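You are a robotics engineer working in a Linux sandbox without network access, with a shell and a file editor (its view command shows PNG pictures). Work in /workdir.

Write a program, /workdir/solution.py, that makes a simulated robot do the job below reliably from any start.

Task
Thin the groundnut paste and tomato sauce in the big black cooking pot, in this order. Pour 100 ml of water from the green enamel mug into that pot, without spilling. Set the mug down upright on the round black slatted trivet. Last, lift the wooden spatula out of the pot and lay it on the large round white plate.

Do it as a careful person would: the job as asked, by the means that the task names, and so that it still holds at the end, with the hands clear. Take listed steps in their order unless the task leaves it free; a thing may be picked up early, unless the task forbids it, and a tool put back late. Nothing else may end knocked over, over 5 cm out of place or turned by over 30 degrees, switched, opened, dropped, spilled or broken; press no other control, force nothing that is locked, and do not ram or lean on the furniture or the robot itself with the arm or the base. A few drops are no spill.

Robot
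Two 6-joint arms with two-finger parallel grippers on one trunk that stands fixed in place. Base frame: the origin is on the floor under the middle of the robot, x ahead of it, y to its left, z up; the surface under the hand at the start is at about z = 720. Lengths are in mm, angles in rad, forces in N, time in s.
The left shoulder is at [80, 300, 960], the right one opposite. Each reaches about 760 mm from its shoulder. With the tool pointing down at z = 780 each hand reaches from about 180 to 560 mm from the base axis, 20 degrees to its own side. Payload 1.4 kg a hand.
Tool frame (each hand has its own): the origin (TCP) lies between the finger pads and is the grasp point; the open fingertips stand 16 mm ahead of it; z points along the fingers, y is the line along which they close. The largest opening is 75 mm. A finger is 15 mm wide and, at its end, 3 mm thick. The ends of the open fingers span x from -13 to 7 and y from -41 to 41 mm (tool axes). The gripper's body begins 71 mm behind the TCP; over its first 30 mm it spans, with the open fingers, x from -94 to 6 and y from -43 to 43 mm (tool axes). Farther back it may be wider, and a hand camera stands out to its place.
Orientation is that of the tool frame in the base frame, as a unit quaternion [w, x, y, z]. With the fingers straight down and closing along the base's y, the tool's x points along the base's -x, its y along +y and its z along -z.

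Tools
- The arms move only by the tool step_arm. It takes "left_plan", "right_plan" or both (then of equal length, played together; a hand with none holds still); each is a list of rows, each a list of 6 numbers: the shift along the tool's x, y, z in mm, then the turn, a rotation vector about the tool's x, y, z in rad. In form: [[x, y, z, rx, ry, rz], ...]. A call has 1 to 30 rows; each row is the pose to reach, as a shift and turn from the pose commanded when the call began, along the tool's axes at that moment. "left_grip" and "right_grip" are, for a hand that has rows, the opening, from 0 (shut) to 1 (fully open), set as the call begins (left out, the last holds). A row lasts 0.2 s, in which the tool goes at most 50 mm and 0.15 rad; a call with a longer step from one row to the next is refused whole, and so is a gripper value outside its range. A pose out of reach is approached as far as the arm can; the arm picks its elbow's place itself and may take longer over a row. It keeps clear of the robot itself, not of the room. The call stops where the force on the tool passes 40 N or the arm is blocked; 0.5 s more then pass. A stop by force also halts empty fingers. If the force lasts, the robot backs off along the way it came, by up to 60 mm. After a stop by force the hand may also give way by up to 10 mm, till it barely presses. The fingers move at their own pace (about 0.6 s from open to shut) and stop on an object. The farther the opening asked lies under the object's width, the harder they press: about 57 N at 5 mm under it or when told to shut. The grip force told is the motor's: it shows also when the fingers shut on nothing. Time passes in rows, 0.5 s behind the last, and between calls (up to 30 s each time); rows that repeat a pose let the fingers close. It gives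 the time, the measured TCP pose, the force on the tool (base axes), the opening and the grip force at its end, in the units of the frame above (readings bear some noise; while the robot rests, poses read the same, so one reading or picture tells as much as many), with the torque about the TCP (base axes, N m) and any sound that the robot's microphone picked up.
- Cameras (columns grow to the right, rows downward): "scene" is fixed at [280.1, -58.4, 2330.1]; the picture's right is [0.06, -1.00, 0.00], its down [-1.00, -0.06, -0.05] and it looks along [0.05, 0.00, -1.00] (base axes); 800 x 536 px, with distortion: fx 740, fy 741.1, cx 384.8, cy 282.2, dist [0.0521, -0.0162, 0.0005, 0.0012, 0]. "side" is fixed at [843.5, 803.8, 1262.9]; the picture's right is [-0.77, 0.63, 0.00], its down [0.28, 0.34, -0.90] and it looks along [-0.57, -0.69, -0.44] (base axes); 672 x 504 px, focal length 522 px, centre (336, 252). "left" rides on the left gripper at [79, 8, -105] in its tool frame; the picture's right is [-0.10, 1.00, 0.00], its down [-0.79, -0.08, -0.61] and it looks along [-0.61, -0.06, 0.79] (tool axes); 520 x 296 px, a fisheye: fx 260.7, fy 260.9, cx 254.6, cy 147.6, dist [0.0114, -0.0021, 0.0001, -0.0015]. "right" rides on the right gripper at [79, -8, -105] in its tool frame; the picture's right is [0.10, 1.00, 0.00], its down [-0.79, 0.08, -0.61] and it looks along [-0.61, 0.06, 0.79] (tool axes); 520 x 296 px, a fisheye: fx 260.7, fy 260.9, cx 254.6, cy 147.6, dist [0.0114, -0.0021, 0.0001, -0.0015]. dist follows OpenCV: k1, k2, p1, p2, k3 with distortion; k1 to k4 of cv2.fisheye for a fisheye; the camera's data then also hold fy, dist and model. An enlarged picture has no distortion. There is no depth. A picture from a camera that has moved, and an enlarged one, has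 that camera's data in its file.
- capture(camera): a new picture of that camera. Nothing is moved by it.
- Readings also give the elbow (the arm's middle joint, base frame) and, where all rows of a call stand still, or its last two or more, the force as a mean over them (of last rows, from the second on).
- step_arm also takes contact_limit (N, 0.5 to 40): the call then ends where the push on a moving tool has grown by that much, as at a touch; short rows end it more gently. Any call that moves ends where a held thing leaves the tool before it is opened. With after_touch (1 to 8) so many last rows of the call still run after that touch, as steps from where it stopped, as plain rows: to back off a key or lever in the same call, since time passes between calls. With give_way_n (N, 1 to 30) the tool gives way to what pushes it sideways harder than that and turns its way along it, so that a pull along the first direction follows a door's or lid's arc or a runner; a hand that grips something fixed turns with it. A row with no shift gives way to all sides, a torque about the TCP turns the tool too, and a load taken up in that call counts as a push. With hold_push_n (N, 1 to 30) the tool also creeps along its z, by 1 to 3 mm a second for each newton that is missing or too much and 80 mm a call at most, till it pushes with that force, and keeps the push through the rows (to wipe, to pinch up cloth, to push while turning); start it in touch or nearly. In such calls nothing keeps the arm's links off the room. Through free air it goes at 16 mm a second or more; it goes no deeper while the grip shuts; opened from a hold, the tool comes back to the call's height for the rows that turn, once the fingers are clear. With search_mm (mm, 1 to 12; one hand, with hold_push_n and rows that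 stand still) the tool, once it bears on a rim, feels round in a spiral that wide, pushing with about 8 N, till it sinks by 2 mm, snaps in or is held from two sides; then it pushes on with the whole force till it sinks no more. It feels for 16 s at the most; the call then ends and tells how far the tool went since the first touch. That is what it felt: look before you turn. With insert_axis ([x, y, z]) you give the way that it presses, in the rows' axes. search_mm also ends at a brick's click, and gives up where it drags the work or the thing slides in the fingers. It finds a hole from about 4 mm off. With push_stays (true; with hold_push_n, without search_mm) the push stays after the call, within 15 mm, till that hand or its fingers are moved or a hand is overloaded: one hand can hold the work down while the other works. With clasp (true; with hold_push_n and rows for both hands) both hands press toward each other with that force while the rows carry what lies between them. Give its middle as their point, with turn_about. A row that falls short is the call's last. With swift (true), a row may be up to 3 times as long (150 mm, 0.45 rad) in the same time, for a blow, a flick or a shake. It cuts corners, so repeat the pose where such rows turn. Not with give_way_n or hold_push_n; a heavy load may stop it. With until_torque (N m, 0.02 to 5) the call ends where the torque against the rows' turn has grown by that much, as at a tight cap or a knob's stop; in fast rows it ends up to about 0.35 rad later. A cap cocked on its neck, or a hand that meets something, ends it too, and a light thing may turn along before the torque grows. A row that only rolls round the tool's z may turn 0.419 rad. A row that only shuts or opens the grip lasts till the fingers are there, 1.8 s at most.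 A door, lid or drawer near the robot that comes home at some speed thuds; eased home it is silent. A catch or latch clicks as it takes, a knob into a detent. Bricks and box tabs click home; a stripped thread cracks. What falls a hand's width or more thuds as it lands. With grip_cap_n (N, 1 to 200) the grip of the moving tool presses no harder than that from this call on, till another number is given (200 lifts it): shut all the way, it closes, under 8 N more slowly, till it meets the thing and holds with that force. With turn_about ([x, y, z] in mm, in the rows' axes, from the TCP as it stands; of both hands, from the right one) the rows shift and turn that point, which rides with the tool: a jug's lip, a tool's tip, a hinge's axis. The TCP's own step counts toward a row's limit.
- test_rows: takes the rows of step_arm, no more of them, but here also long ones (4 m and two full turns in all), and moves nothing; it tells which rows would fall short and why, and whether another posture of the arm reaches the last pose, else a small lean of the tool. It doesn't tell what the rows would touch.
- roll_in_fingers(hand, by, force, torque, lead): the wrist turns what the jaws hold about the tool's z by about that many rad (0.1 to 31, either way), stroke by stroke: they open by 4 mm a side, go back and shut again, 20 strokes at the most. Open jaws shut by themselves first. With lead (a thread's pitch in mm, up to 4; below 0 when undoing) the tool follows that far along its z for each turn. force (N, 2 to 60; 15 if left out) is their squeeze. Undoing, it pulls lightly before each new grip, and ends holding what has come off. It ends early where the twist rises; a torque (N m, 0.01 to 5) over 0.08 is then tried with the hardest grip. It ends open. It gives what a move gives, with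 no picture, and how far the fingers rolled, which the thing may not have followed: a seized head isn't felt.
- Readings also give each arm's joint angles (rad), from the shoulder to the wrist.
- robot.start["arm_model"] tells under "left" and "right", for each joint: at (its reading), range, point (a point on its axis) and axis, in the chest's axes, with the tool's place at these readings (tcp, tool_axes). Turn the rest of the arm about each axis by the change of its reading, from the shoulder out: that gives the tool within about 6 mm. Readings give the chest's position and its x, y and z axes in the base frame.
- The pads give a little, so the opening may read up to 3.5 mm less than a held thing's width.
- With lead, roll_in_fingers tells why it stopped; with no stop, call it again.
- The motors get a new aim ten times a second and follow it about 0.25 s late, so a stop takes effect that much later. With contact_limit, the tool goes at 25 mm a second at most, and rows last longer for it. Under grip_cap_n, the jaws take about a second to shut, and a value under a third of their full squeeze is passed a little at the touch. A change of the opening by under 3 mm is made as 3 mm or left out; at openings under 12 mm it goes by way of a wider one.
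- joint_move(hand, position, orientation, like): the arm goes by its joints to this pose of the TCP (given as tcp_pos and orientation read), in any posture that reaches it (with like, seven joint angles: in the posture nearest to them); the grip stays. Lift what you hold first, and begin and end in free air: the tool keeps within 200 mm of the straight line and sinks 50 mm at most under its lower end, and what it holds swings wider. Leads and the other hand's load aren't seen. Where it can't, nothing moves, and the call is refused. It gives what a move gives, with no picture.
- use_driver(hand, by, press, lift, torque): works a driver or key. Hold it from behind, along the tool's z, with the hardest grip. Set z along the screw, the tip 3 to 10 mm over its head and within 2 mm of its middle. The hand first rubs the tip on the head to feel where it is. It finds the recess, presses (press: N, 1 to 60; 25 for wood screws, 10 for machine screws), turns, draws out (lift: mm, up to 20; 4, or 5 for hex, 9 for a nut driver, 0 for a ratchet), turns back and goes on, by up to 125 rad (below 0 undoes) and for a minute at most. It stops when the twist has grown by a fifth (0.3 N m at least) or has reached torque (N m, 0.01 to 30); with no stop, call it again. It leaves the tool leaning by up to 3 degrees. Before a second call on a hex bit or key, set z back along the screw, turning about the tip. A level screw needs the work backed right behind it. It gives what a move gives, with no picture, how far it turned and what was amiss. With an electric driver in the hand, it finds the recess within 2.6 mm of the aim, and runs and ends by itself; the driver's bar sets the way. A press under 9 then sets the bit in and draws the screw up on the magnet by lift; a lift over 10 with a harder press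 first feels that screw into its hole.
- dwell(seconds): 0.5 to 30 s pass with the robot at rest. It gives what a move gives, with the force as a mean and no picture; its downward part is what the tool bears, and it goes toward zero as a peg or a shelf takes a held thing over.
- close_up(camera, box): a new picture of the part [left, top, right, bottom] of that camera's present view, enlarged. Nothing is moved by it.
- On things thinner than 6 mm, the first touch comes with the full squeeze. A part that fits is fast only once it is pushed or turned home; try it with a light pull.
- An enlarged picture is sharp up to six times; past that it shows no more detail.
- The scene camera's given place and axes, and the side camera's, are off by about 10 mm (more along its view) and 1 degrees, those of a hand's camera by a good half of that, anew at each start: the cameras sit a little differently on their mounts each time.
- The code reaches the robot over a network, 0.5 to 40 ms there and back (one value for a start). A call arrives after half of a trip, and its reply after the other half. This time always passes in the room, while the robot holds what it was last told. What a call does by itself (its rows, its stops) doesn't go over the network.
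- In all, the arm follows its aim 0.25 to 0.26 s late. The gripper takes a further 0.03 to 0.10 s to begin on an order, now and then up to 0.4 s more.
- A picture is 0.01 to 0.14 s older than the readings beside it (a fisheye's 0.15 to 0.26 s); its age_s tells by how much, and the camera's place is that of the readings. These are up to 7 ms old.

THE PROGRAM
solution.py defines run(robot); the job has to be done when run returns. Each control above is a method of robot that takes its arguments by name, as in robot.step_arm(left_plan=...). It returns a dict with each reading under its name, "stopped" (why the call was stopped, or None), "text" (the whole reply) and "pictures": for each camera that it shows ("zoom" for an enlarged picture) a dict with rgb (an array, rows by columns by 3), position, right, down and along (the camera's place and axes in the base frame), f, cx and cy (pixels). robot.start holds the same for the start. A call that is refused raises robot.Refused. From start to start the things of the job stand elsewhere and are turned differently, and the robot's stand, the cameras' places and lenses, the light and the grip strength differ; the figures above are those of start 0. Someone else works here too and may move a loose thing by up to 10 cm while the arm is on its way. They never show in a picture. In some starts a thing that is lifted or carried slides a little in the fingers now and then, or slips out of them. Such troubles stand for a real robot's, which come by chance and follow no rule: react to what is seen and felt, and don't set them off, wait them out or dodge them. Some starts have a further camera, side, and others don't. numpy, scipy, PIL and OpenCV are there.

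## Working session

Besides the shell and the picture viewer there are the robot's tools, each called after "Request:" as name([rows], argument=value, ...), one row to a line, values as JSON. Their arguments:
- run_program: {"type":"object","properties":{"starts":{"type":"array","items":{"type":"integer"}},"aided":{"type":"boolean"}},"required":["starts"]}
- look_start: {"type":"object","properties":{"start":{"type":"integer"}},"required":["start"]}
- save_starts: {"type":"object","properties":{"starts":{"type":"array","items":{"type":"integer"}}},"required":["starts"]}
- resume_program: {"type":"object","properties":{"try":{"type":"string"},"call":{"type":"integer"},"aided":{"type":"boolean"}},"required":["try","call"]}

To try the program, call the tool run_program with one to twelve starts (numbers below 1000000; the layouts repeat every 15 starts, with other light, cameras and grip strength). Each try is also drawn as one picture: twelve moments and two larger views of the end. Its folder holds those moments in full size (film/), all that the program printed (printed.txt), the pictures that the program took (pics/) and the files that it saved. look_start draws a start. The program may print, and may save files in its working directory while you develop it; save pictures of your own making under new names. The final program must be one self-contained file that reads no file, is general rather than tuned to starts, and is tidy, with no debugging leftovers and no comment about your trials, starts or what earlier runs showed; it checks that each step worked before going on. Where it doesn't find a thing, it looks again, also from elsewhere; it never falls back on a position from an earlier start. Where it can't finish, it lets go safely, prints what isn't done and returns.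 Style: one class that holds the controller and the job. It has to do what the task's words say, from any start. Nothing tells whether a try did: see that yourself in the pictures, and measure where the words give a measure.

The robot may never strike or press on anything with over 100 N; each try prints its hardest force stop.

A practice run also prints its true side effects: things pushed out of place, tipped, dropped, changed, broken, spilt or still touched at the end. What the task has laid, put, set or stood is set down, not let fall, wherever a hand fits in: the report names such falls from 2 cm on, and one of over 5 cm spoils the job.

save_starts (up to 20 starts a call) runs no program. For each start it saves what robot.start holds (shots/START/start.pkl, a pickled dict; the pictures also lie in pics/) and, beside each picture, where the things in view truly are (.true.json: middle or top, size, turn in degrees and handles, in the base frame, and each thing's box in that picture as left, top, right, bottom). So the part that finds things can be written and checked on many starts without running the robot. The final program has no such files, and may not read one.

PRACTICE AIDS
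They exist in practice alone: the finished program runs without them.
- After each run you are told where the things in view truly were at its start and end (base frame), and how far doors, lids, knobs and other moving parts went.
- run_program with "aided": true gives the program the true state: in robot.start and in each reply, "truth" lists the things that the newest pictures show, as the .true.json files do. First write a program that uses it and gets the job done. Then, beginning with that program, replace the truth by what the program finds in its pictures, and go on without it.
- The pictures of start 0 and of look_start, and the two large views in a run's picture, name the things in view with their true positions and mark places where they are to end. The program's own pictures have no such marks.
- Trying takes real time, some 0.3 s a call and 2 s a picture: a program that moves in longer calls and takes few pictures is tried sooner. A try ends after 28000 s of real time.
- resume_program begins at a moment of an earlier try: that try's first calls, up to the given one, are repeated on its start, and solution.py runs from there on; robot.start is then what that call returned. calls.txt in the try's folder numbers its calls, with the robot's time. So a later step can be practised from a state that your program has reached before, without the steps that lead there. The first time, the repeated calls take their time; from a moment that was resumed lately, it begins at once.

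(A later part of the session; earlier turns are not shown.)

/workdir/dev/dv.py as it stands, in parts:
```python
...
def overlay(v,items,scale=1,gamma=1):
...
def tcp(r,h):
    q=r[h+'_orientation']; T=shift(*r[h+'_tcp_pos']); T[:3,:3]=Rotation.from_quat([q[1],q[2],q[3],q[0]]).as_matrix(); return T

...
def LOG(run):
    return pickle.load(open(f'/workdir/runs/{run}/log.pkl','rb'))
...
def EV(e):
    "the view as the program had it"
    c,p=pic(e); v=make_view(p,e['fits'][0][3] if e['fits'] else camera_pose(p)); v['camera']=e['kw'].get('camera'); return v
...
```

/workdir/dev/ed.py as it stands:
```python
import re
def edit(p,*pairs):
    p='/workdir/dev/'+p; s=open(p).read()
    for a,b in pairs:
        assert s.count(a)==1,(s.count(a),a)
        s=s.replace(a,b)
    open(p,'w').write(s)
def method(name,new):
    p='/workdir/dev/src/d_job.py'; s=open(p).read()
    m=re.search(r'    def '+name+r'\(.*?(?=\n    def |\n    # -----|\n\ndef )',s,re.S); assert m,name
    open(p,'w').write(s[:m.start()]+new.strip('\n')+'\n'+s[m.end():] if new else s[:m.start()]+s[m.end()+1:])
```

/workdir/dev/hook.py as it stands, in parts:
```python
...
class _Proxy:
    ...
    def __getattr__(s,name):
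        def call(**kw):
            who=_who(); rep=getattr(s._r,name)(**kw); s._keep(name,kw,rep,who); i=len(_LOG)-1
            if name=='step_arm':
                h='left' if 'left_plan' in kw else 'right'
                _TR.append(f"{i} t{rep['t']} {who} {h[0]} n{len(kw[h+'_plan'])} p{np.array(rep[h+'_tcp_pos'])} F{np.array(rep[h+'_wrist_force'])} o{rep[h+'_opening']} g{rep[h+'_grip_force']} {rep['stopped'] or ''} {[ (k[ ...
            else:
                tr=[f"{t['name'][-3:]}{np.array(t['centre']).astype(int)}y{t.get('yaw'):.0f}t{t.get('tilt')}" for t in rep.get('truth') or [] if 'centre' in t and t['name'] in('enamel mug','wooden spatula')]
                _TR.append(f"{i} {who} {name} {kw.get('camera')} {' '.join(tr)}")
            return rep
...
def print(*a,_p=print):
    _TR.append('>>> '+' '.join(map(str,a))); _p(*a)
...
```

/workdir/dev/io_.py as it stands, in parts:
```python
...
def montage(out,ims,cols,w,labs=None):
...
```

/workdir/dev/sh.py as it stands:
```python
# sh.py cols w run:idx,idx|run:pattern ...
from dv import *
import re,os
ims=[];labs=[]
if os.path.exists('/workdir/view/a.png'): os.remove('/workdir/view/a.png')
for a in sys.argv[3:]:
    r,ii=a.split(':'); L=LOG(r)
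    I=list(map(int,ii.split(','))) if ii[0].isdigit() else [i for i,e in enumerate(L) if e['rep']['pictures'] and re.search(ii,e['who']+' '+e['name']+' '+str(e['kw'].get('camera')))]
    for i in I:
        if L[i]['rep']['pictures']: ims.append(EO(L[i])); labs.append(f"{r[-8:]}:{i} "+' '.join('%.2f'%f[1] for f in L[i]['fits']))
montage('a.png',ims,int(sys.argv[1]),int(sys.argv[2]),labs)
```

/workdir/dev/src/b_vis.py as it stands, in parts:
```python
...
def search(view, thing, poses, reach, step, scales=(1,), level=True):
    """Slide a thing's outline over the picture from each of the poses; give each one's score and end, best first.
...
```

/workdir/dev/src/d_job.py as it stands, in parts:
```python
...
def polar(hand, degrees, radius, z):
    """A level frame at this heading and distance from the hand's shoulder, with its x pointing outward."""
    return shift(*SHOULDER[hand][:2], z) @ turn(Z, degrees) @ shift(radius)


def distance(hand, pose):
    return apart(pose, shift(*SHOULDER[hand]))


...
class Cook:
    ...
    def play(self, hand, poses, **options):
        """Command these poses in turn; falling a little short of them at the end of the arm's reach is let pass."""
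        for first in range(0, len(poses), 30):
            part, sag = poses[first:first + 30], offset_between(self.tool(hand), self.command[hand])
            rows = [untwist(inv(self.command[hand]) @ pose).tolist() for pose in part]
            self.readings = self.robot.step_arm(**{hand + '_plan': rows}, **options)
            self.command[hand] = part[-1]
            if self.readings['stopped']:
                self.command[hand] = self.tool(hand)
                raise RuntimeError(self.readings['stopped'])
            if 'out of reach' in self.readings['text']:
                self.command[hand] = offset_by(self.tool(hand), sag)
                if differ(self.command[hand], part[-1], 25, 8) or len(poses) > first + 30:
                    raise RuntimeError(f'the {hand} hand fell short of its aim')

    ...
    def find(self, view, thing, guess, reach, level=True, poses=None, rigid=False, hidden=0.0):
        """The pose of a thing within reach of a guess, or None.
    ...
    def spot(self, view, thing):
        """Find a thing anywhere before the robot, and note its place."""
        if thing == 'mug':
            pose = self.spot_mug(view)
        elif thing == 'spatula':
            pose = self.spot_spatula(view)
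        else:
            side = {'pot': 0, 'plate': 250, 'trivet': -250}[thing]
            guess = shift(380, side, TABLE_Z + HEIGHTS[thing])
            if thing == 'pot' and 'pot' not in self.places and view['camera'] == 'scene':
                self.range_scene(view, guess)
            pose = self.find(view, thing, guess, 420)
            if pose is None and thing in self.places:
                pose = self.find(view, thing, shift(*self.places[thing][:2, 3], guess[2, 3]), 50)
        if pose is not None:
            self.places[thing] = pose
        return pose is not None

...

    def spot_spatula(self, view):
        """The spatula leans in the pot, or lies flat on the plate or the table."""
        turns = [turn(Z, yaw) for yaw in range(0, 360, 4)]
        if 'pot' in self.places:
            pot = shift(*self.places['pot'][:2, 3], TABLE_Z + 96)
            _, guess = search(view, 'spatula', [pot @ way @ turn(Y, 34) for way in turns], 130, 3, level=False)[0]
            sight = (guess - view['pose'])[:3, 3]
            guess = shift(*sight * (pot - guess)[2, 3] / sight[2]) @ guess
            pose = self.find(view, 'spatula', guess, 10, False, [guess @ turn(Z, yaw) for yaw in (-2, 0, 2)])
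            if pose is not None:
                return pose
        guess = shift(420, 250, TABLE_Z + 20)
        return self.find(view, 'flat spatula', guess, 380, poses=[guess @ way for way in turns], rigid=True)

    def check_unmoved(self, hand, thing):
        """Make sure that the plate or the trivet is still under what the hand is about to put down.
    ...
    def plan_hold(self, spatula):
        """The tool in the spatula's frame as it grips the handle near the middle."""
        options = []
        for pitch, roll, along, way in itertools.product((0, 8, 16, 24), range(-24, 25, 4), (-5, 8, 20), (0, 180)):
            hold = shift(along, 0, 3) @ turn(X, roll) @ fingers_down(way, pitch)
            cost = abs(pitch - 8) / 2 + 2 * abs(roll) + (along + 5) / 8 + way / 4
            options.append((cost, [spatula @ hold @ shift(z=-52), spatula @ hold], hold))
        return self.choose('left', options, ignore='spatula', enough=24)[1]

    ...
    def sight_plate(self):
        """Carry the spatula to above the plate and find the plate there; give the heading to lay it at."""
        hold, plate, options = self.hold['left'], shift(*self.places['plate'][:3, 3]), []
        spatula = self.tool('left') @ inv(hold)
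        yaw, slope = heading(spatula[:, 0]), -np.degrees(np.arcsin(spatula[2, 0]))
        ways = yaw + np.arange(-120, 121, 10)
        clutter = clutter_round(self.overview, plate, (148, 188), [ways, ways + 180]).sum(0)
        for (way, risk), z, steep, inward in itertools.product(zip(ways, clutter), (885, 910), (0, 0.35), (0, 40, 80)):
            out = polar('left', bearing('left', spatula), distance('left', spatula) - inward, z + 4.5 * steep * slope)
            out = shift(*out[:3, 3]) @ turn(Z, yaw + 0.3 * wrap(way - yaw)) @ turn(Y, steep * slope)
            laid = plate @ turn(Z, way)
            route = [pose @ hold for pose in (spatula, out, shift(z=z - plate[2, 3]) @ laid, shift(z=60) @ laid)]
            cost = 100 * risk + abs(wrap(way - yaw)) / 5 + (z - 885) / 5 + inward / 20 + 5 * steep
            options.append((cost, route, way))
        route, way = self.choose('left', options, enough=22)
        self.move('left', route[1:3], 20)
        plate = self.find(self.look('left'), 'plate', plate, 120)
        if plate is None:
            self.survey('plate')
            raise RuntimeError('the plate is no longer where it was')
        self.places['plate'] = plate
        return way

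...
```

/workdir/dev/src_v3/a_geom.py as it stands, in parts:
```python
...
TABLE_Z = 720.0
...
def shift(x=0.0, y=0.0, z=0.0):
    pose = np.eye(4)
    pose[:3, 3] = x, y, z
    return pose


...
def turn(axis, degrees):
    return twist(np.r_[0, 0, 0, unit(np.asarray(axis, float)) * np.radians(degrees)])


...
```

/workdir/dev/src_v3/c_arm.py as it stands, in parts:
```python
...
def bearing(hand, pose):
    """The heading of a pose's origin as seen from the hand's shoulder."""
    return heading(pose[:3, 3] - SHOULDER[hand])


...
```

Request:
run_program(starts=[0,1,2,5,12], aided=true)

```text
start 0: the program ran to its end; ended at 105 s after 65 calls; force stops 0; side effects: none; picture: runs/014_start0/film.png
truly, at the start (base frame, mm): enamel mug middle [461.0, -278.0, 760.0], turned 17.0 degrees; black cooking pot middle [480.0, 18.0, 780.0], turned 180.0 degrees; trivet top [341.0, -513.0, 738.0], turned -13.0 degrees; wooden spatula middle [420.0, -55.0, 816.0], turned 64.0 degrees; dinner plate middle [366.0, 333.0, 732.0], turned -87.0 degrees; front left ring knob middle [617.0, -255.0, 767.0], turned to 0.0 degrees (shut 0.0, open 160.0); back left ring knob middle [617.0, -365.0, 767.0], turned to 0.0 degrees (shut 0.0, open 160.0); trivet middle [341.0, -513.0, 729.0], turned -13.0 degrees; groundnut bowl middle [625.0, 308.0, 754.0], turned 180.0 degrees; kitchen scale tare button middle [589.0, 448.0, 739.0], slid to -0.0 (shut 0.0, open 2.0); milk jug middle [615.0, 143.0, 770.0], turned -80.0 degrees; plastic jug middle [670.0, -423.0, 937.0], turned -4.0 degrees; back right ring knob middle [617.0, -500.0, 767.0], turned to 0.0 degrees (shut 0.0, open 160.0); groundnut paste middle [533.0, -22.0, 743.0]; large burner cap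 middle [758.0, -299.0, 830.0], turned -180.0 degrees; kitchen scale middle [675.0, 503.0, 729.0], turned -90.0 degrees
truly, at the end (base frame, mm): enamel mug middle [461.0, -278.0, 760.0], turned 17.0 degrees; black cooking pot middle [480.0, 18.0, 780.0], turned 180.0 degrees; trivet top [341.0, -513.0, 738.0], turned -13.0 degrees; wooden spatula middle [358.0, 331.0, 748.0], turned -31.0 degrees; dinner plate middle [366.0, 333.0, 732.0], turned -87.0 degrees; trivet middle [341.0, -513.0, 729.0], turned -13.0 degrees
truly, parts that move: front left ring knob turns from 0 (shut) to 160 (open) degrees: 0 at the start, 0 to 0 on the way, 0 at the end; back left ring knob turns from 0 (shut) to 160 (open) degrees: 0 at the start, 0 to 0 on the way, 0 at the end; kitchen scale tare button slides from 0 (shut) to 2 (open) mm: -0 at the start, -0 to -0 on the way, -0 at the end; back right ring knob turns from 0 (shut) to 160 (open) degrees: 0 at the start, 0 to 0 on the way, 0 at the end; front right ring knob turns from 0 (shut) to 160 (open) degrees: 0 at the start, 0 to 0 on the way, 0 at the end
fault ['lift']
Trouble: the spatula is not in the fingers.
laid True

start 1: the program ran to its end; ended at 108 s after 51 calls; force stops 0; side effects: spatula was dropped, not set down; wooden spatula was let fall 8 cm into its place; picture: runs/014_start1/film.png
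truly, at the start (base frame, mm): enamel mug middle [414.0, -266.0, 760.0], turned 174.0 degrees; black cooking pot middle [480.0, 101.0, 780.0], turned 180.0 degrees; trivet top [352.0, -481.0, 738.0], turned -27.0 degrees; wooden spatula middle [420.0, 28.0, 816.0], turned 64.0 degrees; dinner plate middle [410.0, 401.0, 732.0], turned 180.0 degrees; trivet middle [352.0, -481.0, 729.0], turned -27.0 degrees; front left ring knob middle [617.0, -255.0, 767.0], turned to 0.0 degrees (shut 0.0, open 160.0); back left ring knob middle [617.0, -365.0, 767.0], turned to 0.0 degrees (shut 0.0, open 160.0); milk jug middle [615.0, 226.0, 770.0], turned -80.0 degrees; groundnut bowl middle [625.0, 391.0, 754.0], turned 180.0 degrees; plastic jug middle [670.0, -423.0, 937.0], turned -4.0 degrees; groundnut paste middle [533.0, 61.0, 743.0]; back right ring knob middle [617.0, -500.0, 767.0], turned to 0.0 degrees (shut 0.0, open 160.0); kitchen scale tare button middle [589.0, 531.0, 739.0], slid to -0.0 (shut 0.0, open 2.0); left table drawer middle [484.0, 483.0, 616.0], slid to 0.0 (shut 0.0, open 320.0); large burner cap middle [758.0, -299.0, 830.0], turned -180.0 degrees
truly, at the end (base frame, mm): enamel mug middle [414.0, -266.0, 760.0], turned 174.0 degrees; black cooking pot middle [480.0, 101.0, 780.0], turned 180.0 degrees; trivet top [352.0, -481.0, 738.0], turned -27.0 degrees; wooden spatula middle [456.0, 163.0, 802.0], turned 64.0 degrees; dinner plate middle [410.0, 401.0, 732.0], turned 180.0 degrees; trivet middle [352.0, -481.0, 729.0], turned -27.0 degrees
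truly, parts that move: front left ring knob turns from 0 (shut) to 160 (open) degrees: 0 at the start, 0 to 0 on the way, 0 at the end; back left ring knob turns from 0 (shut) to 160 (open) degrees: 0 at the start, 0 to 0 on the way, 0 at the end; back right ring knob turns from 0 (shut) to 160 (open) degrees: 0 at the start, 0 to 0 on the way, 0 at the end; kitchen scale tare button slides from 0 (shut) to 2 (open) mm: -0 at the start, -0 to -0 on the way, -0 at the end; left table drawer slides from 0 (shut) to 320 (open) mm: 0 at the start, 0 to 0 on the way, 0 at the end; front right ring knob turns from 0 (shut) to 160 (open) degrees: 0 at the start, 0 to 0 on the way, 0 at the end
fault ['mid']
Trouble: the spatula is not in the fingers.
Trouble: the spatula is no longer where it was.
Trouble: the spatula is no longer where it was.
Trouble: the spatula is no longer where it was.
laid False

start 2: the program ran to its end; ended at 106 s after 72 calls; force stops 0; side effects: spatula was dropped, not set down; wooden spatula was let fall 14 cm into its place; picture: runs/014_start2/film.png
truly, at the start (base frame, mm): enamel mug middle [429.0, -110.0, 760.0], turned -170.0 degrees; black cooking pot middle [480.0, 187.0, 780.0], turned 180.0 degrees; trivet top [380.0, -336.0, 738.0], turned 15.0 degrees; wooden spatula middle [420.0, 114.0, 816.0], turned 64.0 degrees; dinner plate middle [410.0, 487.0, 732.0], turned 180.0 degrees; trivet middle [380.0, -336.0, 729.0], turned 15.0 degrees; groundnut paste middle [533.0, 147.0, 743.0]; milk jug middle [615.0, 312.0, 770.0], turned -80.0 degrees; back left ring knob middle [617.0, -265.0, 767.0], turned to 0.0 degrees (shut 0.0, open 160.0); back right ring knob middle [617.0, -400.0, 767.0],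 turned to 0.0 degrees (shut 0.0, open 160.0); plastic jug middle [670.0, -323.0, 937.0], turned -4.0 degrees; front left ring knob middle [617.0, -155.0, 767.0], turned to 0.0 degrees (shut 0.0, open 160.0); groundnut bowl middle [625.0, 477.0, 754.0], turned 180.0 degrees; front right ring knob middle [617.0, -510.0, 767.0], turned to 0.0 degrees (shut 0.0, open 160.0); right table drawer middle [484.0, 130.0, 616.0], slid to -0.0 (shut 0.0, open 320.0); salt dish middle [735.0, 307.0, 743.0], turned 180.0 degrees
truly, at the end (base frame, mm): enamel mug middle [429.0, -110.0, 760.0], turned -170.0 degrees; black cooking pot middle [480.0, 187.0, 780.0], turned 180.0 degrees; trivet top [380.0, -336.0, 738.0], turned 15.0 degrees; wooden spatula middle [418.0, 488.0, 748.0], turned 34.0 degrees; dinner plate middle [410.0, 487.0, 732.0], turned -180.0 degrees; trivet middle [380.0, -336.0, 729.0], turned 15.0 degrees
truly, parts that move: back left ring knob turns from 0 (shut) to 160 (open) degrees: 0 at the start, 0 to 0 on the way, 0 at the end; back right ring knob turns from 0 (shut) to 160 (open) degrees: 0 at the start, 0 to 0 on the way, 0 at the end; front left ring knob turns from 0 (shut) to 160 (open) degrees: 0 at the start, 0 to 0 on the way, 0 at the end; front right ring knob turns from 0 (shut) to 160 (open) degrees: 0 at the start, 0 to 0 on the way, 0 at the end; right table drawer slides from 0 (shut) to 320 (open) mm: -0 at the start, -0 to -0 on the way, -0 at the end; kitchen scale tare button slides from 0 (shut) to 2 (open) mm: -0 at the start, -0 to -0 on the way, -0 at the end
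fault ['plate']
Trouble: the spatula is not in the fingers.
laid True

start 5: the program ran to its end; ended at 69 s after 45 calls; force stops 0; side effects: none; picture: runs/014_start5/film.png
truly, at the start (base frame, mm): enamel mug middle [344.0, -189.0, 760.0], turned 56.0 degrees; black cooking pot middle [430.0, 136.0, 780.0], turned 180.0 degrees; trivet top [462.0, -429.0, 738.0], turned -52.0 degrees; wooden spatula middle [370.0, 63.0, 816.0], turned 64.0 degrees; dinner plate middle [360.0, 436.0, 732.0], turned 180.0 degrees; back left ring knob middle [567.0, -315.0, 767.0], turned to 0.0 degrees (shut 0.0, open 160.0); milk jug middle [565.0, 261.0, 770.0], turned -80.0 degrees; trivet middle [462.0, -429.0, 729.0], turned -52.0 degrees; front left ring knob middle [567.0, -205.0, 767.0], turned to 0.0 degrees (shut 0.0, open 160.0); plastic jug middle [620.0, -373.0, 937.0], turned -4.0 degrees; back right ring knob middle [567.0, -450.0, 767.0], turned to 0.0 degrees (shut 0.0, open 160.0); groundnut bowl middle [575.0, 426.0, 754.0], turned 180.0 degrees; groundnut paste middle [483.0, 96.0, 743.0]; large burner cap middle [708.0, -249.0, 830.0], turned -180.0 degrees; salt dish middle [685.0, 256.0, 743.0], turned 180.0 degrees; front right ring knob middle [567.0, -560.0, 767.0], turned to 0.0 degrees (shut 0.0, open 160.0)
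truly, at the end (base frame, mm): enamel mug middle [344.0, -189.0, 760.0], turned 56.0 degrees; black cooking pot middle [430.0, 136.0, 780.0], turned 180.0 degrees; trivet top [462.0, -429.0, 738.0], turned -52.0 degrees; wooden spatula middle [358.0, 435.0, 748.0], turned 56.0 degrees; dinner plate middle [360.0, 436.0, 732.0], turned 180.0 degrees; trivet middle [462.0, -429.0, 729.0], turned -52.0 degrees; front right ring knob middle [567.0, -560.0, 767.0], turned to 0.0 degrees (shut 0.0, open 160.0); kitchen scale tare button middle [539.0, 566.0, 739.0], slid to -0.0 (shut 0.0, open 2.0); back right ring knob middle [567.0, -450.0, 767.0], turned to 0.0 degrees (shut 0.0, open 160.0)
truly, parts that move: back left ring knob turns from 0 (shut) to 160 (open) degrees: 0 at the start, 0 to 0 on the way, 0 at the end; front left ring knob turns from 0 (shut) to 160 (open) degrees: 0 at the start, 0 to 0 on the way, 0 at the end; back right ring knob turns from 0 (shut) to 160 (open) degrees: 0 at the start, 0 to 0 on the way, 0 at the end; front right ring knob turns from 0 (shut) to 160 (open) degrees: 0 at the start, 0 to 0 on the way, 0 at the end; kitchen scale tare button slides from 0 (shut) to 2 (open) mm: -0 at the start, -0 to -0 on the way, -0 at the end; left table drawer slides from 0 (shut) to 320 (open) mm: 0 at the start, 0 to 0 on the way, 0 at the end
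fault ['shift2']
Trouble: the plate is no longer where it was.
laid True

start 12: the program ran to its end; ended at 105 s after 64 calls; force stops 0; side effects: none; picture: runs/014_start12/film.png
truly, at the start (base frame, mm): enamel mug middle [396.0, -180.0, 760.0], turned -176.0 degrees; black cooking pot middle [480.0, 121.0, 780.0], turned 180.0 degrees; trivet top [515.0, -385.0, 738.0], turned 100.0 degrees; wooden spatula middle [420.0, 48.0, 816.0], turned 64.0 degrees; dinner plate middle [379.0, 429.0, 732.0], turned -90.0 degrees; trivet middle [515.0, -385.0, 729.0], turned 100.0 degrees; milk jug middle [615.0, 246.0, 770.0], turned -80.0 degrees; back left ring knob middle [617.0, -265.0, 767.0], turned to 0.0 degrees (shut 0.0, open 160.0); back right ring knob middle [617.0, -400.0, 767.0], turned to 0.0 degrees (shut 0.0, open 160.0); plastic jug middle [670.0, -323.0, 937.0], turned -4.0 degrees; groundnut bowl middle [625.0, 411.0, 754.0], turned 180.0 degrees; front left ring knob middle [617.0, -155.0, 767.0], turned to 0.0 degrees (shut 0.0, open 160.0); groundnut paste middle [533.0, 81.0, 743.0]; front right ring knob middle [617.0, -510.0, 767.0], turned to 0.0 degrees (shut 0.0, open 160.0); kitchen scale tare button middle [589.0, 551.0, 739.0], slid to -0.0 (shut 0.0, open 2.0); salt dish middle [735.0, 241.0, 743.0], turned 180.0 degrees
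truly, at the end (base frame, mm): enamel mug middle [396.0, -180.0, 760.0], turned -176.0 degrees; black cooking pot middle [480.0, 121.0, 780.0], turned 180.0 degrees; trivet top [515.0, -385.0, 738.0], turned 100.0 degrees; wooden spatula middle [377.0, 427.0, 748.0], turned 43.0 degrees; dinner plate middle [379.0, 429.0, 732.0], turned -90.0 degrees
truly, parts that move: back left ring knob turns from 0 (shut) to 160 (open) degrees: 0 at the start, 0 to 0 on the way, 0 at the end; back right ring knob turns from 0 (shut) to 160 (open) degrees: 0 at the start, 0 to 0 on the way, 0 at the end; front left ring knob turns from 0 (shut) to 160 (open) degrees: 0 at the start, 0 to 0 on the way, 0 at the end; front right ring knob turns from 0 (shut) to 160 (open) degrees: 0 at the start, 0 to 0 on the way, 0 at the end; kitchen scale tare button slides from 0 (shut) to 2 (open) mm: -0 at the start, -0 to -0 on the way, -0 at the end
fault ['early']
Trouble: the spatula is not in the fingers.
laid True
```

```bash
cd /workdir/dev; grep -n "capture\|>>>\|fit spatula\|fit flat" ../runs/014_start1/trace.txt | cut -c1-140 | sed -n 14,34p; python sh.py 3 430 "014_start1:spatula.*capture" >/dev/null; python - <<'EOF'
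from dv import *
L=LOG('014_start1'); I=[i for i,e in enumerate(L) if e['rep']['pictures'] and 'spatula' in e['who']]
I=[i for i in I if i>26][:2]
ims=[]
for i in I:
    v=EV(L[i]); f=max([f for f in L[i]['fits'] if 'spatula' in f[0]],key=lambda f:f[1]); im=overlay(v,[(f[0],f[2])],2,.8)
    ims.append(im[150:750,200:1100] if v['camera']=='scene' else im)
montage('a.png',ims,2,600,I)
EOF
```

```text
36:>>> Trouble: the spatula is not in the fingers.
43:31 lay_spatula/survey capture scene mug[ 414 -266  760]y174t0 ula[456 163 802]y64t29
46:      fit spatula 0.83 [435.7 144.5 815.3] tilt 33.3@47 yaw 51 moved 3.7
49:34 lay_spatula/take_spatula/see_spatula capture left mug[ 414 -266  760]y174t0 ula[456 163 802]y64t29
50:      fit spatula 0.54 [460.6 187.9 802.8] tilt 31.0@40 yaw 60 moved 51.6 NOT FOUND
51:>>> Trouble: the spatula is no longer where it was.
55:38 lay_spatula/survey capture scene mug[ 414 -266  760]y174t0 ula[456 163 802]y64t29
58:      fit spatula 0.82 [435.6 144.6 815.8] tilt 33.2@47 yaw 51 moved 3.6
61:41 lay_spatula/take_spatula/see_spatula capture left mug[ 414 -266  760]y174t0 ula[456 163 802]y64t29
62:      fit spatula 0.59 [456.7 181.2 806.8] tilt 23.0@33 yaw 60 moved 43.1 NOT FOUND
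63:>>> Trouble: the spatula is no longer where it was.
67:45 lay_spatula/survey capture scene mug[ 414 -266  760]y174t0 ula[456 163 802]y64t29
70:      fit spatula 0.84 [434.9 146.3 823. ] tilt 33.4@48 yaw 51 moved 7.5
73:48 lay_spatula/take_spatula/see_spatula capture left mug[ 414 -266  760]y174t0 ula[456 163 802]y64t29
74:      fit spatula 0.57 [456.  180.9 807.9] tilt 24.2@33 yaw 60 moved 43.3 NOT FOUND
75:>>> Trouble: the spatula is no longer where it was.
79:>>> laid False
```

View /workdir/view/a.png

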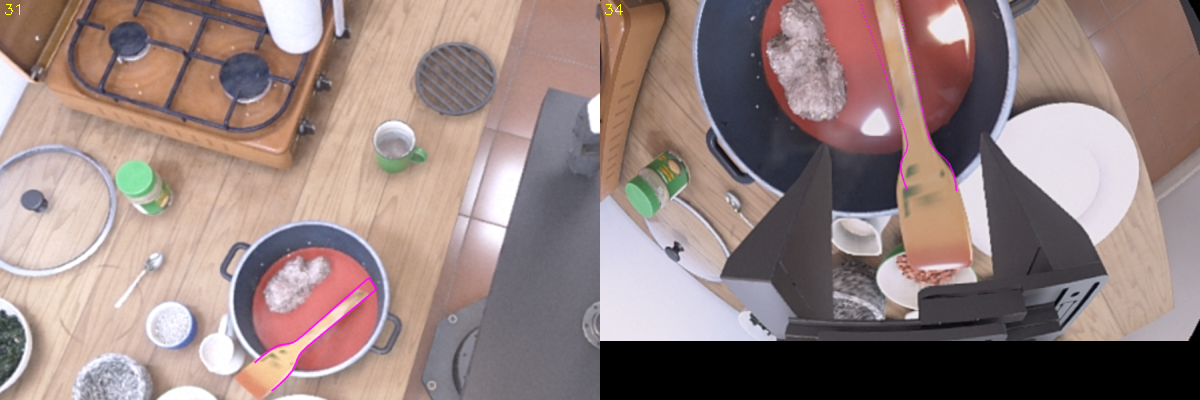

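```bash
cd /workdir/dev; cat > e5.py <<'EOF'
from ed import *
method('spot_spatula','''
    def spot_spatula(self, view):
        """The spatula leans in the pot on its blade or on its handle, or lies flat on the plate or the table."""
        turns = [turn(Z, yaw) for yaw in range(0, 360, 4)]
        for slope, height in ((34, 96), (-29, 82)) if 'pot' in self.places else ():
            pot = shift(*self.places['pot'][:2, 3], TABLE_Z + height)
            _, guess = search(view, 'spatula', [pot @ way @ turn(Y, slope) for way in turns], 130, 3, level=False)[0]
            sight = (guess - view['pose'])[:3, 3]
            guess = shift(*sight * (pot - guess)[2, 3] / sight[2]) @ guess
            pose = self.find(view, 'spatula', guess, 10, False, [guess @ turn(Z, yaw) for yaw in (-2, 0, 2)])
            if pose is not None and (pose - pot)[:2, 3] @ pose[:2, 0] * slope < 0:  # it rises toward the rim
                return pose
        guess = shift(420, 250, TABLE_Z + 20)
        return self.find(view, 'flat spatula', guess, 380, poses=[guess @ way for way in turns], rigid=True)
''')
edit('src/d_job.py',
("""        for pitch, roll, along, way in itertools.product((0, 8, 16, 24), range(-24, 25, 4), (-5, 8, 20), (0, 180)):
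""","""        for pitch, roll, along, way in itertools.product(range(-24, 25, 8), range(-24, 25, 4), (-5, 8, 20), (0, 180)):
"""),
("""            out = polar('left', bearing('left', spatula), distance('left', spatula) - inward, z + 4.5 * steep * slope)
""","""            high = z + 4.5 * steep * abs(slope)
            out = polar('left', bearing('left', spatula), distance('left', spatula) - inward, high)
"""))
EOF
python e5.py; ./build.sh x_spat.py; python t_dry.py 0:40
```

```text
built
```

Request:
run_program(starts=[1,3,7,14], aided=true)

```text
start 1: the program ran to its end; ended at 174 s after 98 calls; force stops 0; side effects: wooden spatula was let fall 5 cm into its place; picture: runs/015_start1/film.png
truly, at the start (base frame, mm): enamel mug middle [414.0, -266.0, 760.0], turned 174.0 degrees; black cooking pot middle [480.0, 101.0, 780.0], turned 180.0 degrees; trivet top [352.0, -481.0, 738.0], turned -27.0 degrees; wooden spatula middle [420.0, 28.0, 816.0], turned 64.0 degrees; dinner plate middle [410.0, 401.0, 732.0], turned 180.0 degrees; trivet middle [352.0, -481.0, 729.0], turned -27.0 degrees; front left ring knob middle [617.0, -255.0, 767.0], turned to 0.0 degrees (shut 0.0, open 160.0); back left ring knob middle [617.0, -365.0, 767.0], turned to 0.0 degrees (shut 0.0, open 160.0); milk jug middle [615.0, 226.0, 770.0], turned -80.0 degrees; groundnut bowl middle [625.0, 391.0, 754.0], turned 180.0 degrees; plastic jug middle [670.0, -423.0, 937.0], turned -4.0 degrees; groundnut paste middle [533.0, 61.0, 743.0]; back right ring knob middle [617.0, -500.0, 767.0], turned to 0.0 degrees (shut 0.0, open 160.0); kitchen scale tare button middle [589.0, 531.0, 739.0], slid to -0.0 (shut 0.0, open 2.0); left table drawer middle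 [484.0, 483.0, 616.0], slid to 0.0 (shut 0.0, open 320.0); large burner cap middle [758.0, -299.0, 830.0], turned -180.0 degrees
truly, at the end (base frame, mm): enamel mug middle [414.0, -266.0, 760.0], turned 174.0 degrees; black cooking pot middle [480.0, 101.0, 780.0], turned 180.0 degrees; trivet top [352.0, -481.0, 738.0], turned -27.0 degrees; wooden spatula middle [464.0, 159.0, 800.0], turned 60.0 degrees; dinner plate middle [410.0, 401.0, 732.0], turned 180.0 degrees; trivet middle [352.0, -481.0, 729.0], turned -27.0 degrees
truly, parts that move: front left ring knob turns from 0 (shut) to 160 (open) degrees: 0 at the start, 0 to 0 on the way, 0 at the end; back left ring knob turns from 0 (shut) to 160 (open) degrees: 0 at the start, 0 to 0 on the way, 0 at the end; back right ring knob turns from 0 (shut) to 160 (open) degrees: 0 at the start, 0 to 0 on the way, 0 at the end; kitchen scale tare button slides from 0 (shut) to 2 (open) mm: -0 at the start, -0 to -0 on the way, -0 at the end; left table drawer slides from 0 (shut) to 320 (open) mm: 0 at the start, 0 to 0 on the way, 0 at the end; front right ring knob turns from 0 (shut) to 160 (open) degrees: 0 at the start, 0 to 0 on the way, 0 at the end
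fault ['mid']
Trouble: the spatula is not in the fingers.
Trouble: stopped in row 5 (left hand): the held thing left the tool; the commanded pose is now the measured one.
Trouble: stopped in row 7 (left hand): the held thing left the tool; the commanded pose is now the measured one.
Trouble: stopped in row 8 (left hand): the held thing left the tool; the commanded pose is now the measured one.
Trouble: the left hand fell short of its aim.
Trouble: the left hand fell short of its aim.
Trouble: the left hand fell short of its aim.
Trouble: the left hand fell short of its aim.
laid False

start 3: the program ran to its end; ended at 74 s after 41 calls; force stops 0; side effects: spatula was dropped, not set down; wooden spatula was let fall 12 cm into its place; picture: runs/015_start3/film.png
truly, at the start (base frame, mm): enamel mug middle [405.0, -264.0, 760.0], turned -180.0 degrees; black cooking pot middle [430.0, 16.0, 780.0], turned 180.0 degrees; trivet top [460.0, -508.0, 738.0], turned 109.0 degrees; wooden spatula middle [370.0, -57.0, 816.0], turned 64.0 degrees; dinner plate middle [336.0, 423.0, 732.0], turned 89.0 degrees; front left ring knob middle [567.0, -255.0, 767.0], turned to 0.0 degrees (shut 0.0, open 160.0); back left ring knob middle [567.0, -365.0, 767.0], turned to 0.0 degrees (shut 0.0, open 160.0); groundnut bowl middle [575.0, 306.0, 754.0], turned 180.0 degrees; kitchen scale tare button middle [539.0, 446.0, 739.0], slid to -0.0 (shut 0.0, open 2.0); milk jug middle [565.0, 141.0, 770.0], turned -80.0 degrees; trivet middle [460.0, -508.0, 729.0], turned 109.0 degrees; plastic jug middle [620.0, -423.0, 937.0], turned -4.0 degrees; back right ring knob middle [567.0, -500.0, 767.0], turned to 0.0 degrees (shut 0.0, open 160.0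); large burner cap middle [708.0, -299.0, 830.0], turned -180.0 degrees; groundnut paste middle [483.0, -24.0, 743.0]; kitchen scale middle [625.0, 501.0, 729.0], turned -90.0 degrees
truly, at the end (base frame, mm): enamel mug middle [405.0, -264.0, 760.0], turned -180.0 degrees; black cooking pot middle [430.0, 16.0, 780.0], turned 180.0 degrees; trivet top [460.0, -508.0, 738.0], turned 109.0 degrees; wooden spatula middle [400.0, 207.0, 760.0], turned 19.0 degrees; dinner plate middle [336.0, 423.0, 732.0], turned 89.0 degrees; trivet middle [460.0, -508.0, 729.0], turned 109.0 degrees; kitchen scale tare button middle [539.0, 446.0, 739.0], slid to -0.0 (shut 0.0, open 2.0)
truly, parts that move: front left ring knob turns from 0 (shut) to 160 (open) degrees: 0 at the start, 0 to 0 on the way, 0 at the end; back left ring knob turns from 0 (shut) to 160 (open) degrees: 0 at the start, 0 to 0 on the way, 0 at the end; kitchen scale tare button slides from 0 (shut) to 2 (open) mm: -0 at the start, -0 to -0 on the way, -0 at the end; back right ring knob turns from 0 (shut) to 160 (open) degrees: 0 at the start, 0 to 0 on the way, 0 at the end; front right ring knob turns from 0 (shut) to 160 (open) degrees: 0 at the start, 0 to 0 on the way, 0 at the end
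fault ['mid']
Trouble: the spatula is not in the fingers.
Trouble: the left hand finds no clear way.
Trouble: the left hand finds no clear way.
Trouble: the left hand finds no clear way.
laid False

start 7: the program ran to its end; ended at 104 s after 62 calls; force stops 0; side effects: none; picture: runs/015_start7/film.png
truly, at the start (base frame, mm): enamel mug middle [623.0, -237.0, 760.0], turned -88.0 degrees; black cooking pot middle [530.0, 38.0, 780.0], turned 180.0 degrees; trivet top [512.0, -491.0, 738.0], turned 99.0 degrees; wooden spatula middle [470.0, -35.0, 816.0], turned 64.0 degrees; dinner plate middle [434.0, 353.0, 732.0], turned 173.0 degrees; trivet middle [512.0, -491.0, 729.0], turned 99.0 degrees; front left ring knob middle [667.0, -255.0, 767.0], turned to 0.0 degrees (shut 0.0, open 160.0); back left ring knob middle [667.0, -365.0, 767.0], turned to 0.0 degrees (shut 0.0, open 160.0); groundnut bowl middle [675.0, 328.0, 754.0], turned 180.0 degrees; milk jug middle [665.0, 163.0, 770.0], turned -80.0 degrees; kitchen scale tare button middle [639.0, 468.0, 739.0], slid to -0.0 (shut 0.0, open 2.0); plastic jug middle [720.0, -423.0, 937.0], turned -4.0 degrees; back right ring knob middle [667.0, -500.0, 767.0], turned to 0.0 degrees (shut 0.0, open 160.0); groundnut paste middle [583.0, -2.0, 743.0]; large burner cap middle [808.0, -299.0, 830.0], turned -180.0 degrees; kitchen scale middle [725.0, 523.0, 729.0], turned -90.0 degrees
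truly, at the end (base frame, mm): enamel mug middle [623.0, -237.0, 760.0], turned -88.0 degrees; black cooking pot middle [530.0, 38.0, 780.0], turned 180.0 degrees; trivet top [512.0, -491.0, 738.0], turned 99.0 degrees; wooden spatula middle [439.0, 363.0, 748.0], turned 69.0 degrees; dinner plate middle [434.0, 353.0, 732.0], turned 173.0 degrees; trivet middle [512.0, -491.0, 729.0], turned 99.0 degrees
truly, parts that move: front left ring knob turns from 0 (shut) to 160 (open) degrees: 0 at the start, 0 to 0 on the way, 0 at the end; back left ring knob turns from 0 (shut) to 160 (open) degrees: 0 at the start, 0 to 0 on the way, 0 at the end; kitchen scale tare button slides from 0 (shut) to 2 (open) mm: -0 at the start, -0 to -0 on the way, -0 at the end; back right ring knob turns from 0 (shut) to 160 (open) degrees: 0 at the start, 0 to 0 on the way, 0 at the end; front right ring knob turns from 0 (shut) to 160 (open) degrees: 0 at the start, 0 to 0 on the way, 0 at the end
fault ['mid']
Trouble: the spatula is not in the fingers.
laid True

start 14: the program ran to its end; ended at 105 s after 69 calls; force stops 0; side effects: none; picture: runs/015_start14/film.png
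truly, at the start (base frame, mm): enamel mug middle [542.0, -158.0, 760.0], turned -173.0 degrees; black cooking pot middle [480.0, 118.0, 780.0], turned 180.0 degrees; trivet top [441.0, -353.0, 738.0], turned -58.0 degrees; wooden spatula middle [420.0, 45.0, 816.0], turned 64.0 degrees; dinner plate middle [376.0, 463.0, 732.0], turned 3.0 degrees; trivet middle [441.0, -353.0, 729.0], turned -58.0 degrees; back left ring knob middle [617.0, -265.0, 767.0], turned to 0.0 degrees (shut 0.0, open 160.0); milk jug middle [615.0, 243.0, 770.0], turned -80.0 degrees; back right ring knob middle [617.0, -400.0, 767.0], turned to 0.0 degrees (shut 0.0, open 160.0); plastic jug middle [670.0, -323.0, 937.0], turned -4.0 degrees; groundnut bowl middle [625.0, 408.0, 754.0], turned 180.0 degrees; front left ring knob middle [617.0, -155.0, 767.0], turned to 0.0 degrees (shut 0.0, open 160.0); groundnut paste middle [533.0, 78.0, 743.0]; front right ring knob middle [617.0, -510.0, 767.0], turned to 0.0 degrees (shut 0.0, open 160.0); kitchen scale tare button middle [589.0, 548.0, 739.0], slid to -0.0 (shut 0.0, open 2.0); salt dish middle [735.0, 238.0, 743.0], turned 180.0 degrees
truly, at the end (base frame, mm): enamel mug middle [542.0, -158.0, 760.0], turned -173.0 degrees; black cooking pot middle [480.0, 118.0, 780.0], turned 180.0 degrees; trivet top [441.0, -353.0, 738.0], turned -58.0 degrees; wooden spatula middle [374.0, 463.0, 748.0], turned 53.0 degrees; dinner plate middle [376.0, 463.0, 732.0], turned 4.0 degrees; trivet middle [441.0, -353.0, 729.0], turned -58.0 degrees
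truly, parts that move: back left ring knob turns from 0 (shut) to 160 (open) degrees: 0 at the start, 0 to 0 on the way, 0 at the end; back right ring knob turns from 0 (shut) to 160 (open) degrees: 0 at the start, 0 to 0 on the way, 0 at the end; front left ring knob turns from 0 (shut) to 160 (open) degrees: 0 at the start, 0 to 0 on the way, 0 at the end; front right ring knob turns from 0 (shut) to 160 (open) degrees: 0 at the start, 0 to 0 on the way, 0 at the end; kitchen scale tare button slides from 0 (shut) to 2 (open) mm: -0 at the start, -0 to -0 on the way, -0 at the end
fault ['late']
Trouble: the spatula is not in the fingers.
laid True
```

```bash
cd /workdir/dev; sed -n '43,125p' ../runs/015_start1/trace.txt | grep -v "back_off\|park\|fit pot\|fit plate" | sed 's/mug\[[^]]*\]y[-0-9]*t[0-9]* //; s/lay_spatula\///' | cut -c1-125 | tr -s ' ' | head -52
```

```text
31 survey capture scene ula[462 158 800]y63t27
 fit spatula 0.85 [441.1 139.7 815.6] tilt 33.1@48 yaw 49 moved 0.6
 fit spatula 0.99 [445.6 139.3 798.1] tilt 28.2@-114 yaw 63 moved 5.1
32 t55.7 take_spatula/grip l n1 p[179.8 555.9 983.3] F[-0.9 -2.2 -1.8] o75.0 g0.1 
33 t61.8 take_spatula/travel/carry l n28 p[410.7 90.1 917.3] F[-2.5 3.5 -1.1] o75.0 g0.1 
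34 take_spatula/see_spatula capture left ula[462 158 800]y63t27
 fit spatula 0.89 [469.8 181. 801.1] tilt 24.2@-109 yaw 61 moved 48.3
35 t65.4 take_spatula/grip l n1 p[410.7 90. 917.3] F[-2.4 2.8 -2. ] o75.0 g0.1 
36 t68.4 take_spatula/steer l n12 p[463.9 145.6 846.4] F[-5.3 4.1 -1. ] o75.0 g0.0 
37 take_spatula/see_spatula capture left ula[462 158 800]y63t27
 fit spatula 0.97 [464.9 169.5 805.3] tilt 29.6@-97 yaw 61 moved 13.2
38 t70.7 take_spatula/grip l n1 p[464. 145.5 846.4] F[-3.1 1.4 0.7] o56.1 g0.1 
39 t72.6 take_spatula/steer l n7 p[461.6 161.2 802.7] F[ 3.5 -2.4 -0.7] o56.1 g0.1 
40 take_spatula/see_spatula capture left ula[462 158 800]y63t27
 fit spatula 0.99 [466.5 167.6 805. ] tilt 28.7@-93 yaw 61 moved 2.5
41 t74.3 take_spatula/grip l n1 p[461.8 161.4 802.9] F[ 1.4 -2.2 0.1] o32.9 g0.0 
42 t75.2 take_spatula/grip l n1 p[462.5 161.9 802.9] F[ 3.4 -2. 0.5] o25.1 g51.0 
43 t77.4 take_spatula l n8 p[459.2 164.2 837.8] F[ 0.2 0.3 -2.1] o24.8 g50.7 
44 t79.3 sight/sight_plate l n21 p[459.9 163.5 867.6] F[-0.4 -0.2 0.1] o0.0 g39.0 stopped in row 5 (left hand): the held thi
>>> Trouble: stopped in row 5 (left hand): the held thing left the tool; the commanded pose is now the measured one.
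51 survey capture scene ula[462 161 801]y61t28
 fit spatula 0.86 [440.5 141.6 817.6] tilt 32.9@43 yaw 47 moved 2.5
 fit spatula 0.98 [446.1 141.5 797.1] tilt 28.6@-114 yaw 62 moved 5.3
52 t93.6 take_spatula/grip l n1 p[179.4 556.2 982.2] F[-1. -2.3 -2.1] o75.0 g0.2 
53 t99.7 take_spatula/travel/carry l n28 p[410.9 91.6 914.8] F[-3.5 4. -0.6] o75.0 g0.1 
54 take_spatula/see_spatula capture left ula[462 161 801]y61t28
 fit spatula 0.90 [464.7 175.2 803.9] tilt 29.3@-100 yaw 60 moved 39.1
55 t103.3 take_spatula/grip l n1 p[410.9 91.4 914.9] F[-3.5 3.7 -1.1] o75.0 g0.0 
56 t106.0 take_spatula/steer l n11 p[454.5 138.3 848.8] F[-3.2 1.5 0.4] o75.0 g0.0 
57 take_spatula/see_spatula capture left ula[462 161 801]y61t28
 fit spatula 0.98 [465.3 172.2 805.8] tilt 29.9@-94 yaw 59 moved 3.6
58 t108.2 take_spatula/grip l n1 p[454.5 139. 848. ] F[-4.7 3.3 -0.6] o56.1 g0.1 
59 t110.3 take_spatula/steer l n8 p[464.5 164.5 808.6] F[ 1.1 -1.9 1.5] o56.1 g0.0 
60 take_spatula/see_spatula capture left ula[462 161 801]y61t28
 fit spatula 0.97 [466.5 169.8 804.8] tilt 29.1@-93 yaw 60 moved 2.9
61 t112.2 take_spatula/grip l n1 p[464.7 164.4 808.4] F[-0.3 -1. 0.6] o32.9 g0.0 
62 t113.2 take_spatula/grip l n1 p[464.6 164.3 808.2] F[-0.9 0.3 0.2] o24.8 g51.1 
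63 t115.3 take_spatula l n8 p[460. 167.6 838.7] F[ 0. -0.6 -2.7] o24.8 g50.5 
64 t117.6 sight/sight_plate l n20 p[459.4 168.5 883.5] F[-0.8 -0.3 0.3] o0.0 g39.3 stopped in row 7 (left hand): the held th
>>> Trouble: stopped in row 7 (left hand): the held thing left the tool; the commanded pose is now the measured one.
71 survey capture scene ula[464 159 800]y60t27
 fit spatula 0.85 [441.7 141.1 823. ] tilt 33.0@43 yaw 47 moved 7.2
 fit spatula 0.98 [447.7 139.7 797.5] tilt 28.3@-114 yaw 61 moved 4.7
72 t131.3 take_spatula/grip l n1 p[180. 556.9 983.6] F[-1.2 -3.2 -2.1] o75.0 g0.1 
73 t137.4 take_spatula/travel/carry l n28 p[411.5 90.6 915.4] F[-3.8 3.3 -0.5] o75.0 g0.1 
74 take_spatula/see_spatula capture left ula[464 159 800]y60t27
 fit spatula 0.90 [466.7 173.8 803.3] tilt 29.2@-103 yaw 59 moved 39.4
75 t140.8 take_spatula/grip l n1 p[411.5 90.4 915.5] F[-3.1 4.2 -0.8] o75.0 g0.0 
76 t143.6 take_spatula/steer l n11 p[456.6 136.3 847.7] F[-3.9 2.2 0.4] o75.0 g0.1 
77 take_spatula/see_spatula capture left ula[464 159 800]y60t27
 fit spatula 0.96 [467. 169.9 804.7] tilt 29.8@-97 yaw 59 moved 4.1
78 t145.7 take_spatula/grip l n1 p[457.3 136.8 847.5] F[-2.3 0.1 0.4] o56.1 g0.1 
```

```bash
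cd /workdir/dev; python - <<'EOF'
from dv import *
L=LOG('015_start1')
for i in (20,21,22,23,24,43,44,64):
    e=L[i]
    if e['name']!='step_arm' or 'left_plan' not in e['kw']: continue
    P=np.array(e['kw']['left_plan']); print(i,e['who'],len(P),P[:9:2].round(2).tolist() if i in(44,64) else '',tcp(e['rep'],'left')[:3,2])
print(L[44]['rep']['text'][:600])
for i in range(84,99):
    if 'reach' in L[i]['rep']['text']: print(i,L[i]['who'],L[i]['rep']['text'][:260].replace('\n',' '),L[i]['rep']['left_joint angles']); 
EOF
python sh.py 2 600 015_start1:40,37
```

```text
20 lay_spatula/take_spatula/grip 1  [-0.25 -0.37 -0.89]
21 lay_spatula/take_spatula 8  [-0.27 -0.36 -0.89]
22 lay_spatula/sight/sight_plate 18  [ 0.04  0.13 -0.99]
23 sight_plate/drop/grip 1  [ 0.04  0.13 -0.99]
24 sight_plate/drop/grip 1  [ 0.04  0.13 -0.99]
43 lay_spatula/take_spatula 8  [ 0.09  0.59 -0.8 ]
44 lay_spatula/sight/sight_plate 21 [[-1.11, 0.52, -1.62, 0.01, 0.03, 0.0], [-6.66, 3.1, -9.69, 0.06, 0.15, 0.01], [-13.32, 6.2, -19.39, 0.12, 0.31, 0.02], [-19.98, 9.3, -29.08, 0.19, 0.46, 0.03], [-44.04, 26.1, -10.74, 0.2, 0.49, 0.03]] [ 0.08  0.32 -0.94]
64 lay_spatula/sight/sight_plate 20 [[-1.14, 0.74, -1.87, 0.01, 0.03, 0.0], [-6.82, 4.43, -11.24, 0.08, 0.15, 0.02], [-13.64, 8.87, -22.49, 0.15, 0.31, 0.04], [-20.45, 13.3, -33.74, 0.23, 0.46, 0.06], [-50.96, 34.09, -12.95, 0.23, 0.47, 0.06]] [-0.    0.06 -1.  ]
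t: 79.3
left_tcp_pos: [459.9, 163.5, 867.6]
left_orientation: [0.118, -0.503, 0.848, 0.12]
left_wrist_force: [-0.4, -0.2, 0.1]
left_wrist_torque: [0.01, 0.02, 0.0]
left_opening: 0.0
left_grip_force: 39.0
left_joint angles: [0.361, 0.703, 0.0, 1.302, 1.176, 1.906, 1.438]
left_elbow: [239.1, 233.0, 1160.9]
right_tcp_pos: [180.1, -558.4, 984.9]
right_orientation: [0.146, 0.529, 0.83, -0.095]
right_wrist_force: [0.3, 0.4, 0.1]
right_wrist_torque: [-0.01, 0.0, 0.0]
right_opening: 75.0
right_grip_force: 0.0
right_joint angles: [-1.134, -0.106, 0.0, 1.904, 0.995, 1.574, 0.0]
right_elbow: [56.9, -293.
87 back_off/release t: 157.8 left_tcp_pos: [456.7, 148.6, 884.1] left_orientation: [0.21, -0.476, 0.816, 0.252] left_wrist_force: [2.8, -3.0, -1.8] left_wrist_torque: [0.05, 0.0, -0.01] left_opening: 53.9 left_grip_force: 0.0 left_joint angles: [0.51, 0.89, 0.0, 0.979, 1.532, 2.1 [0.51, 0.89, 0.0, 0.979, 1.532, 2.194, 1.649]
89 back_off/release t: 159.8 left_tcp_pos: [455.0, 147.0, 884.5] left_orientation: [0.21, -0.475, 0.816, 0.252] left_wrist_force: [1.8, 0.0, -1.4] left_wrist_torque: [0.04, -0.01, -0.05] left_opening: 53.9 left_grip_force: 0.0 left_joint angles: [0.515, 0.89, 0.0, 0.977, 1.538, 2 [0.515, 0.89, 0.0, 0.977, 1.538, 2.192, 1.655]
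91 back_off/release t: 161.9 left_tcp_pos: [455.0, 145.1, 888.0] left_orientation: [0.21, -0.477, 0.817, 0.247] left_wrist_force: [3.4, -2.3, 0.2] left_wrist_torque: [0.04, -0.04, -0.03] left_opening: 53.9 left_grip_force: 0.1 left_joint angles: [0.517, 0.878, 0.0, 0.979, 1.536,  [0.517, 0.878, 0.0, 0.979, 1.536, 2.187, 1.655]
93 let_go/back_off/release t: 164.0 left_tcp_pos: [453.8, 142.8, 889.9] left_orientation: [0.212, -0.475, 0.819, 0.243] left_wrist_force: [-1.8, 2.1, -1.9] left_wrist_torque: [0.03, -0.08, 0.02] left_opening: 53.9 left_grip_force: 0.1 left_joint angles: [0.522, 0.867, 0.0, 0.991, 1.529, [0.522, 0.867, 0.0, 0.991, 1.529, 2.187, 1.651]
```

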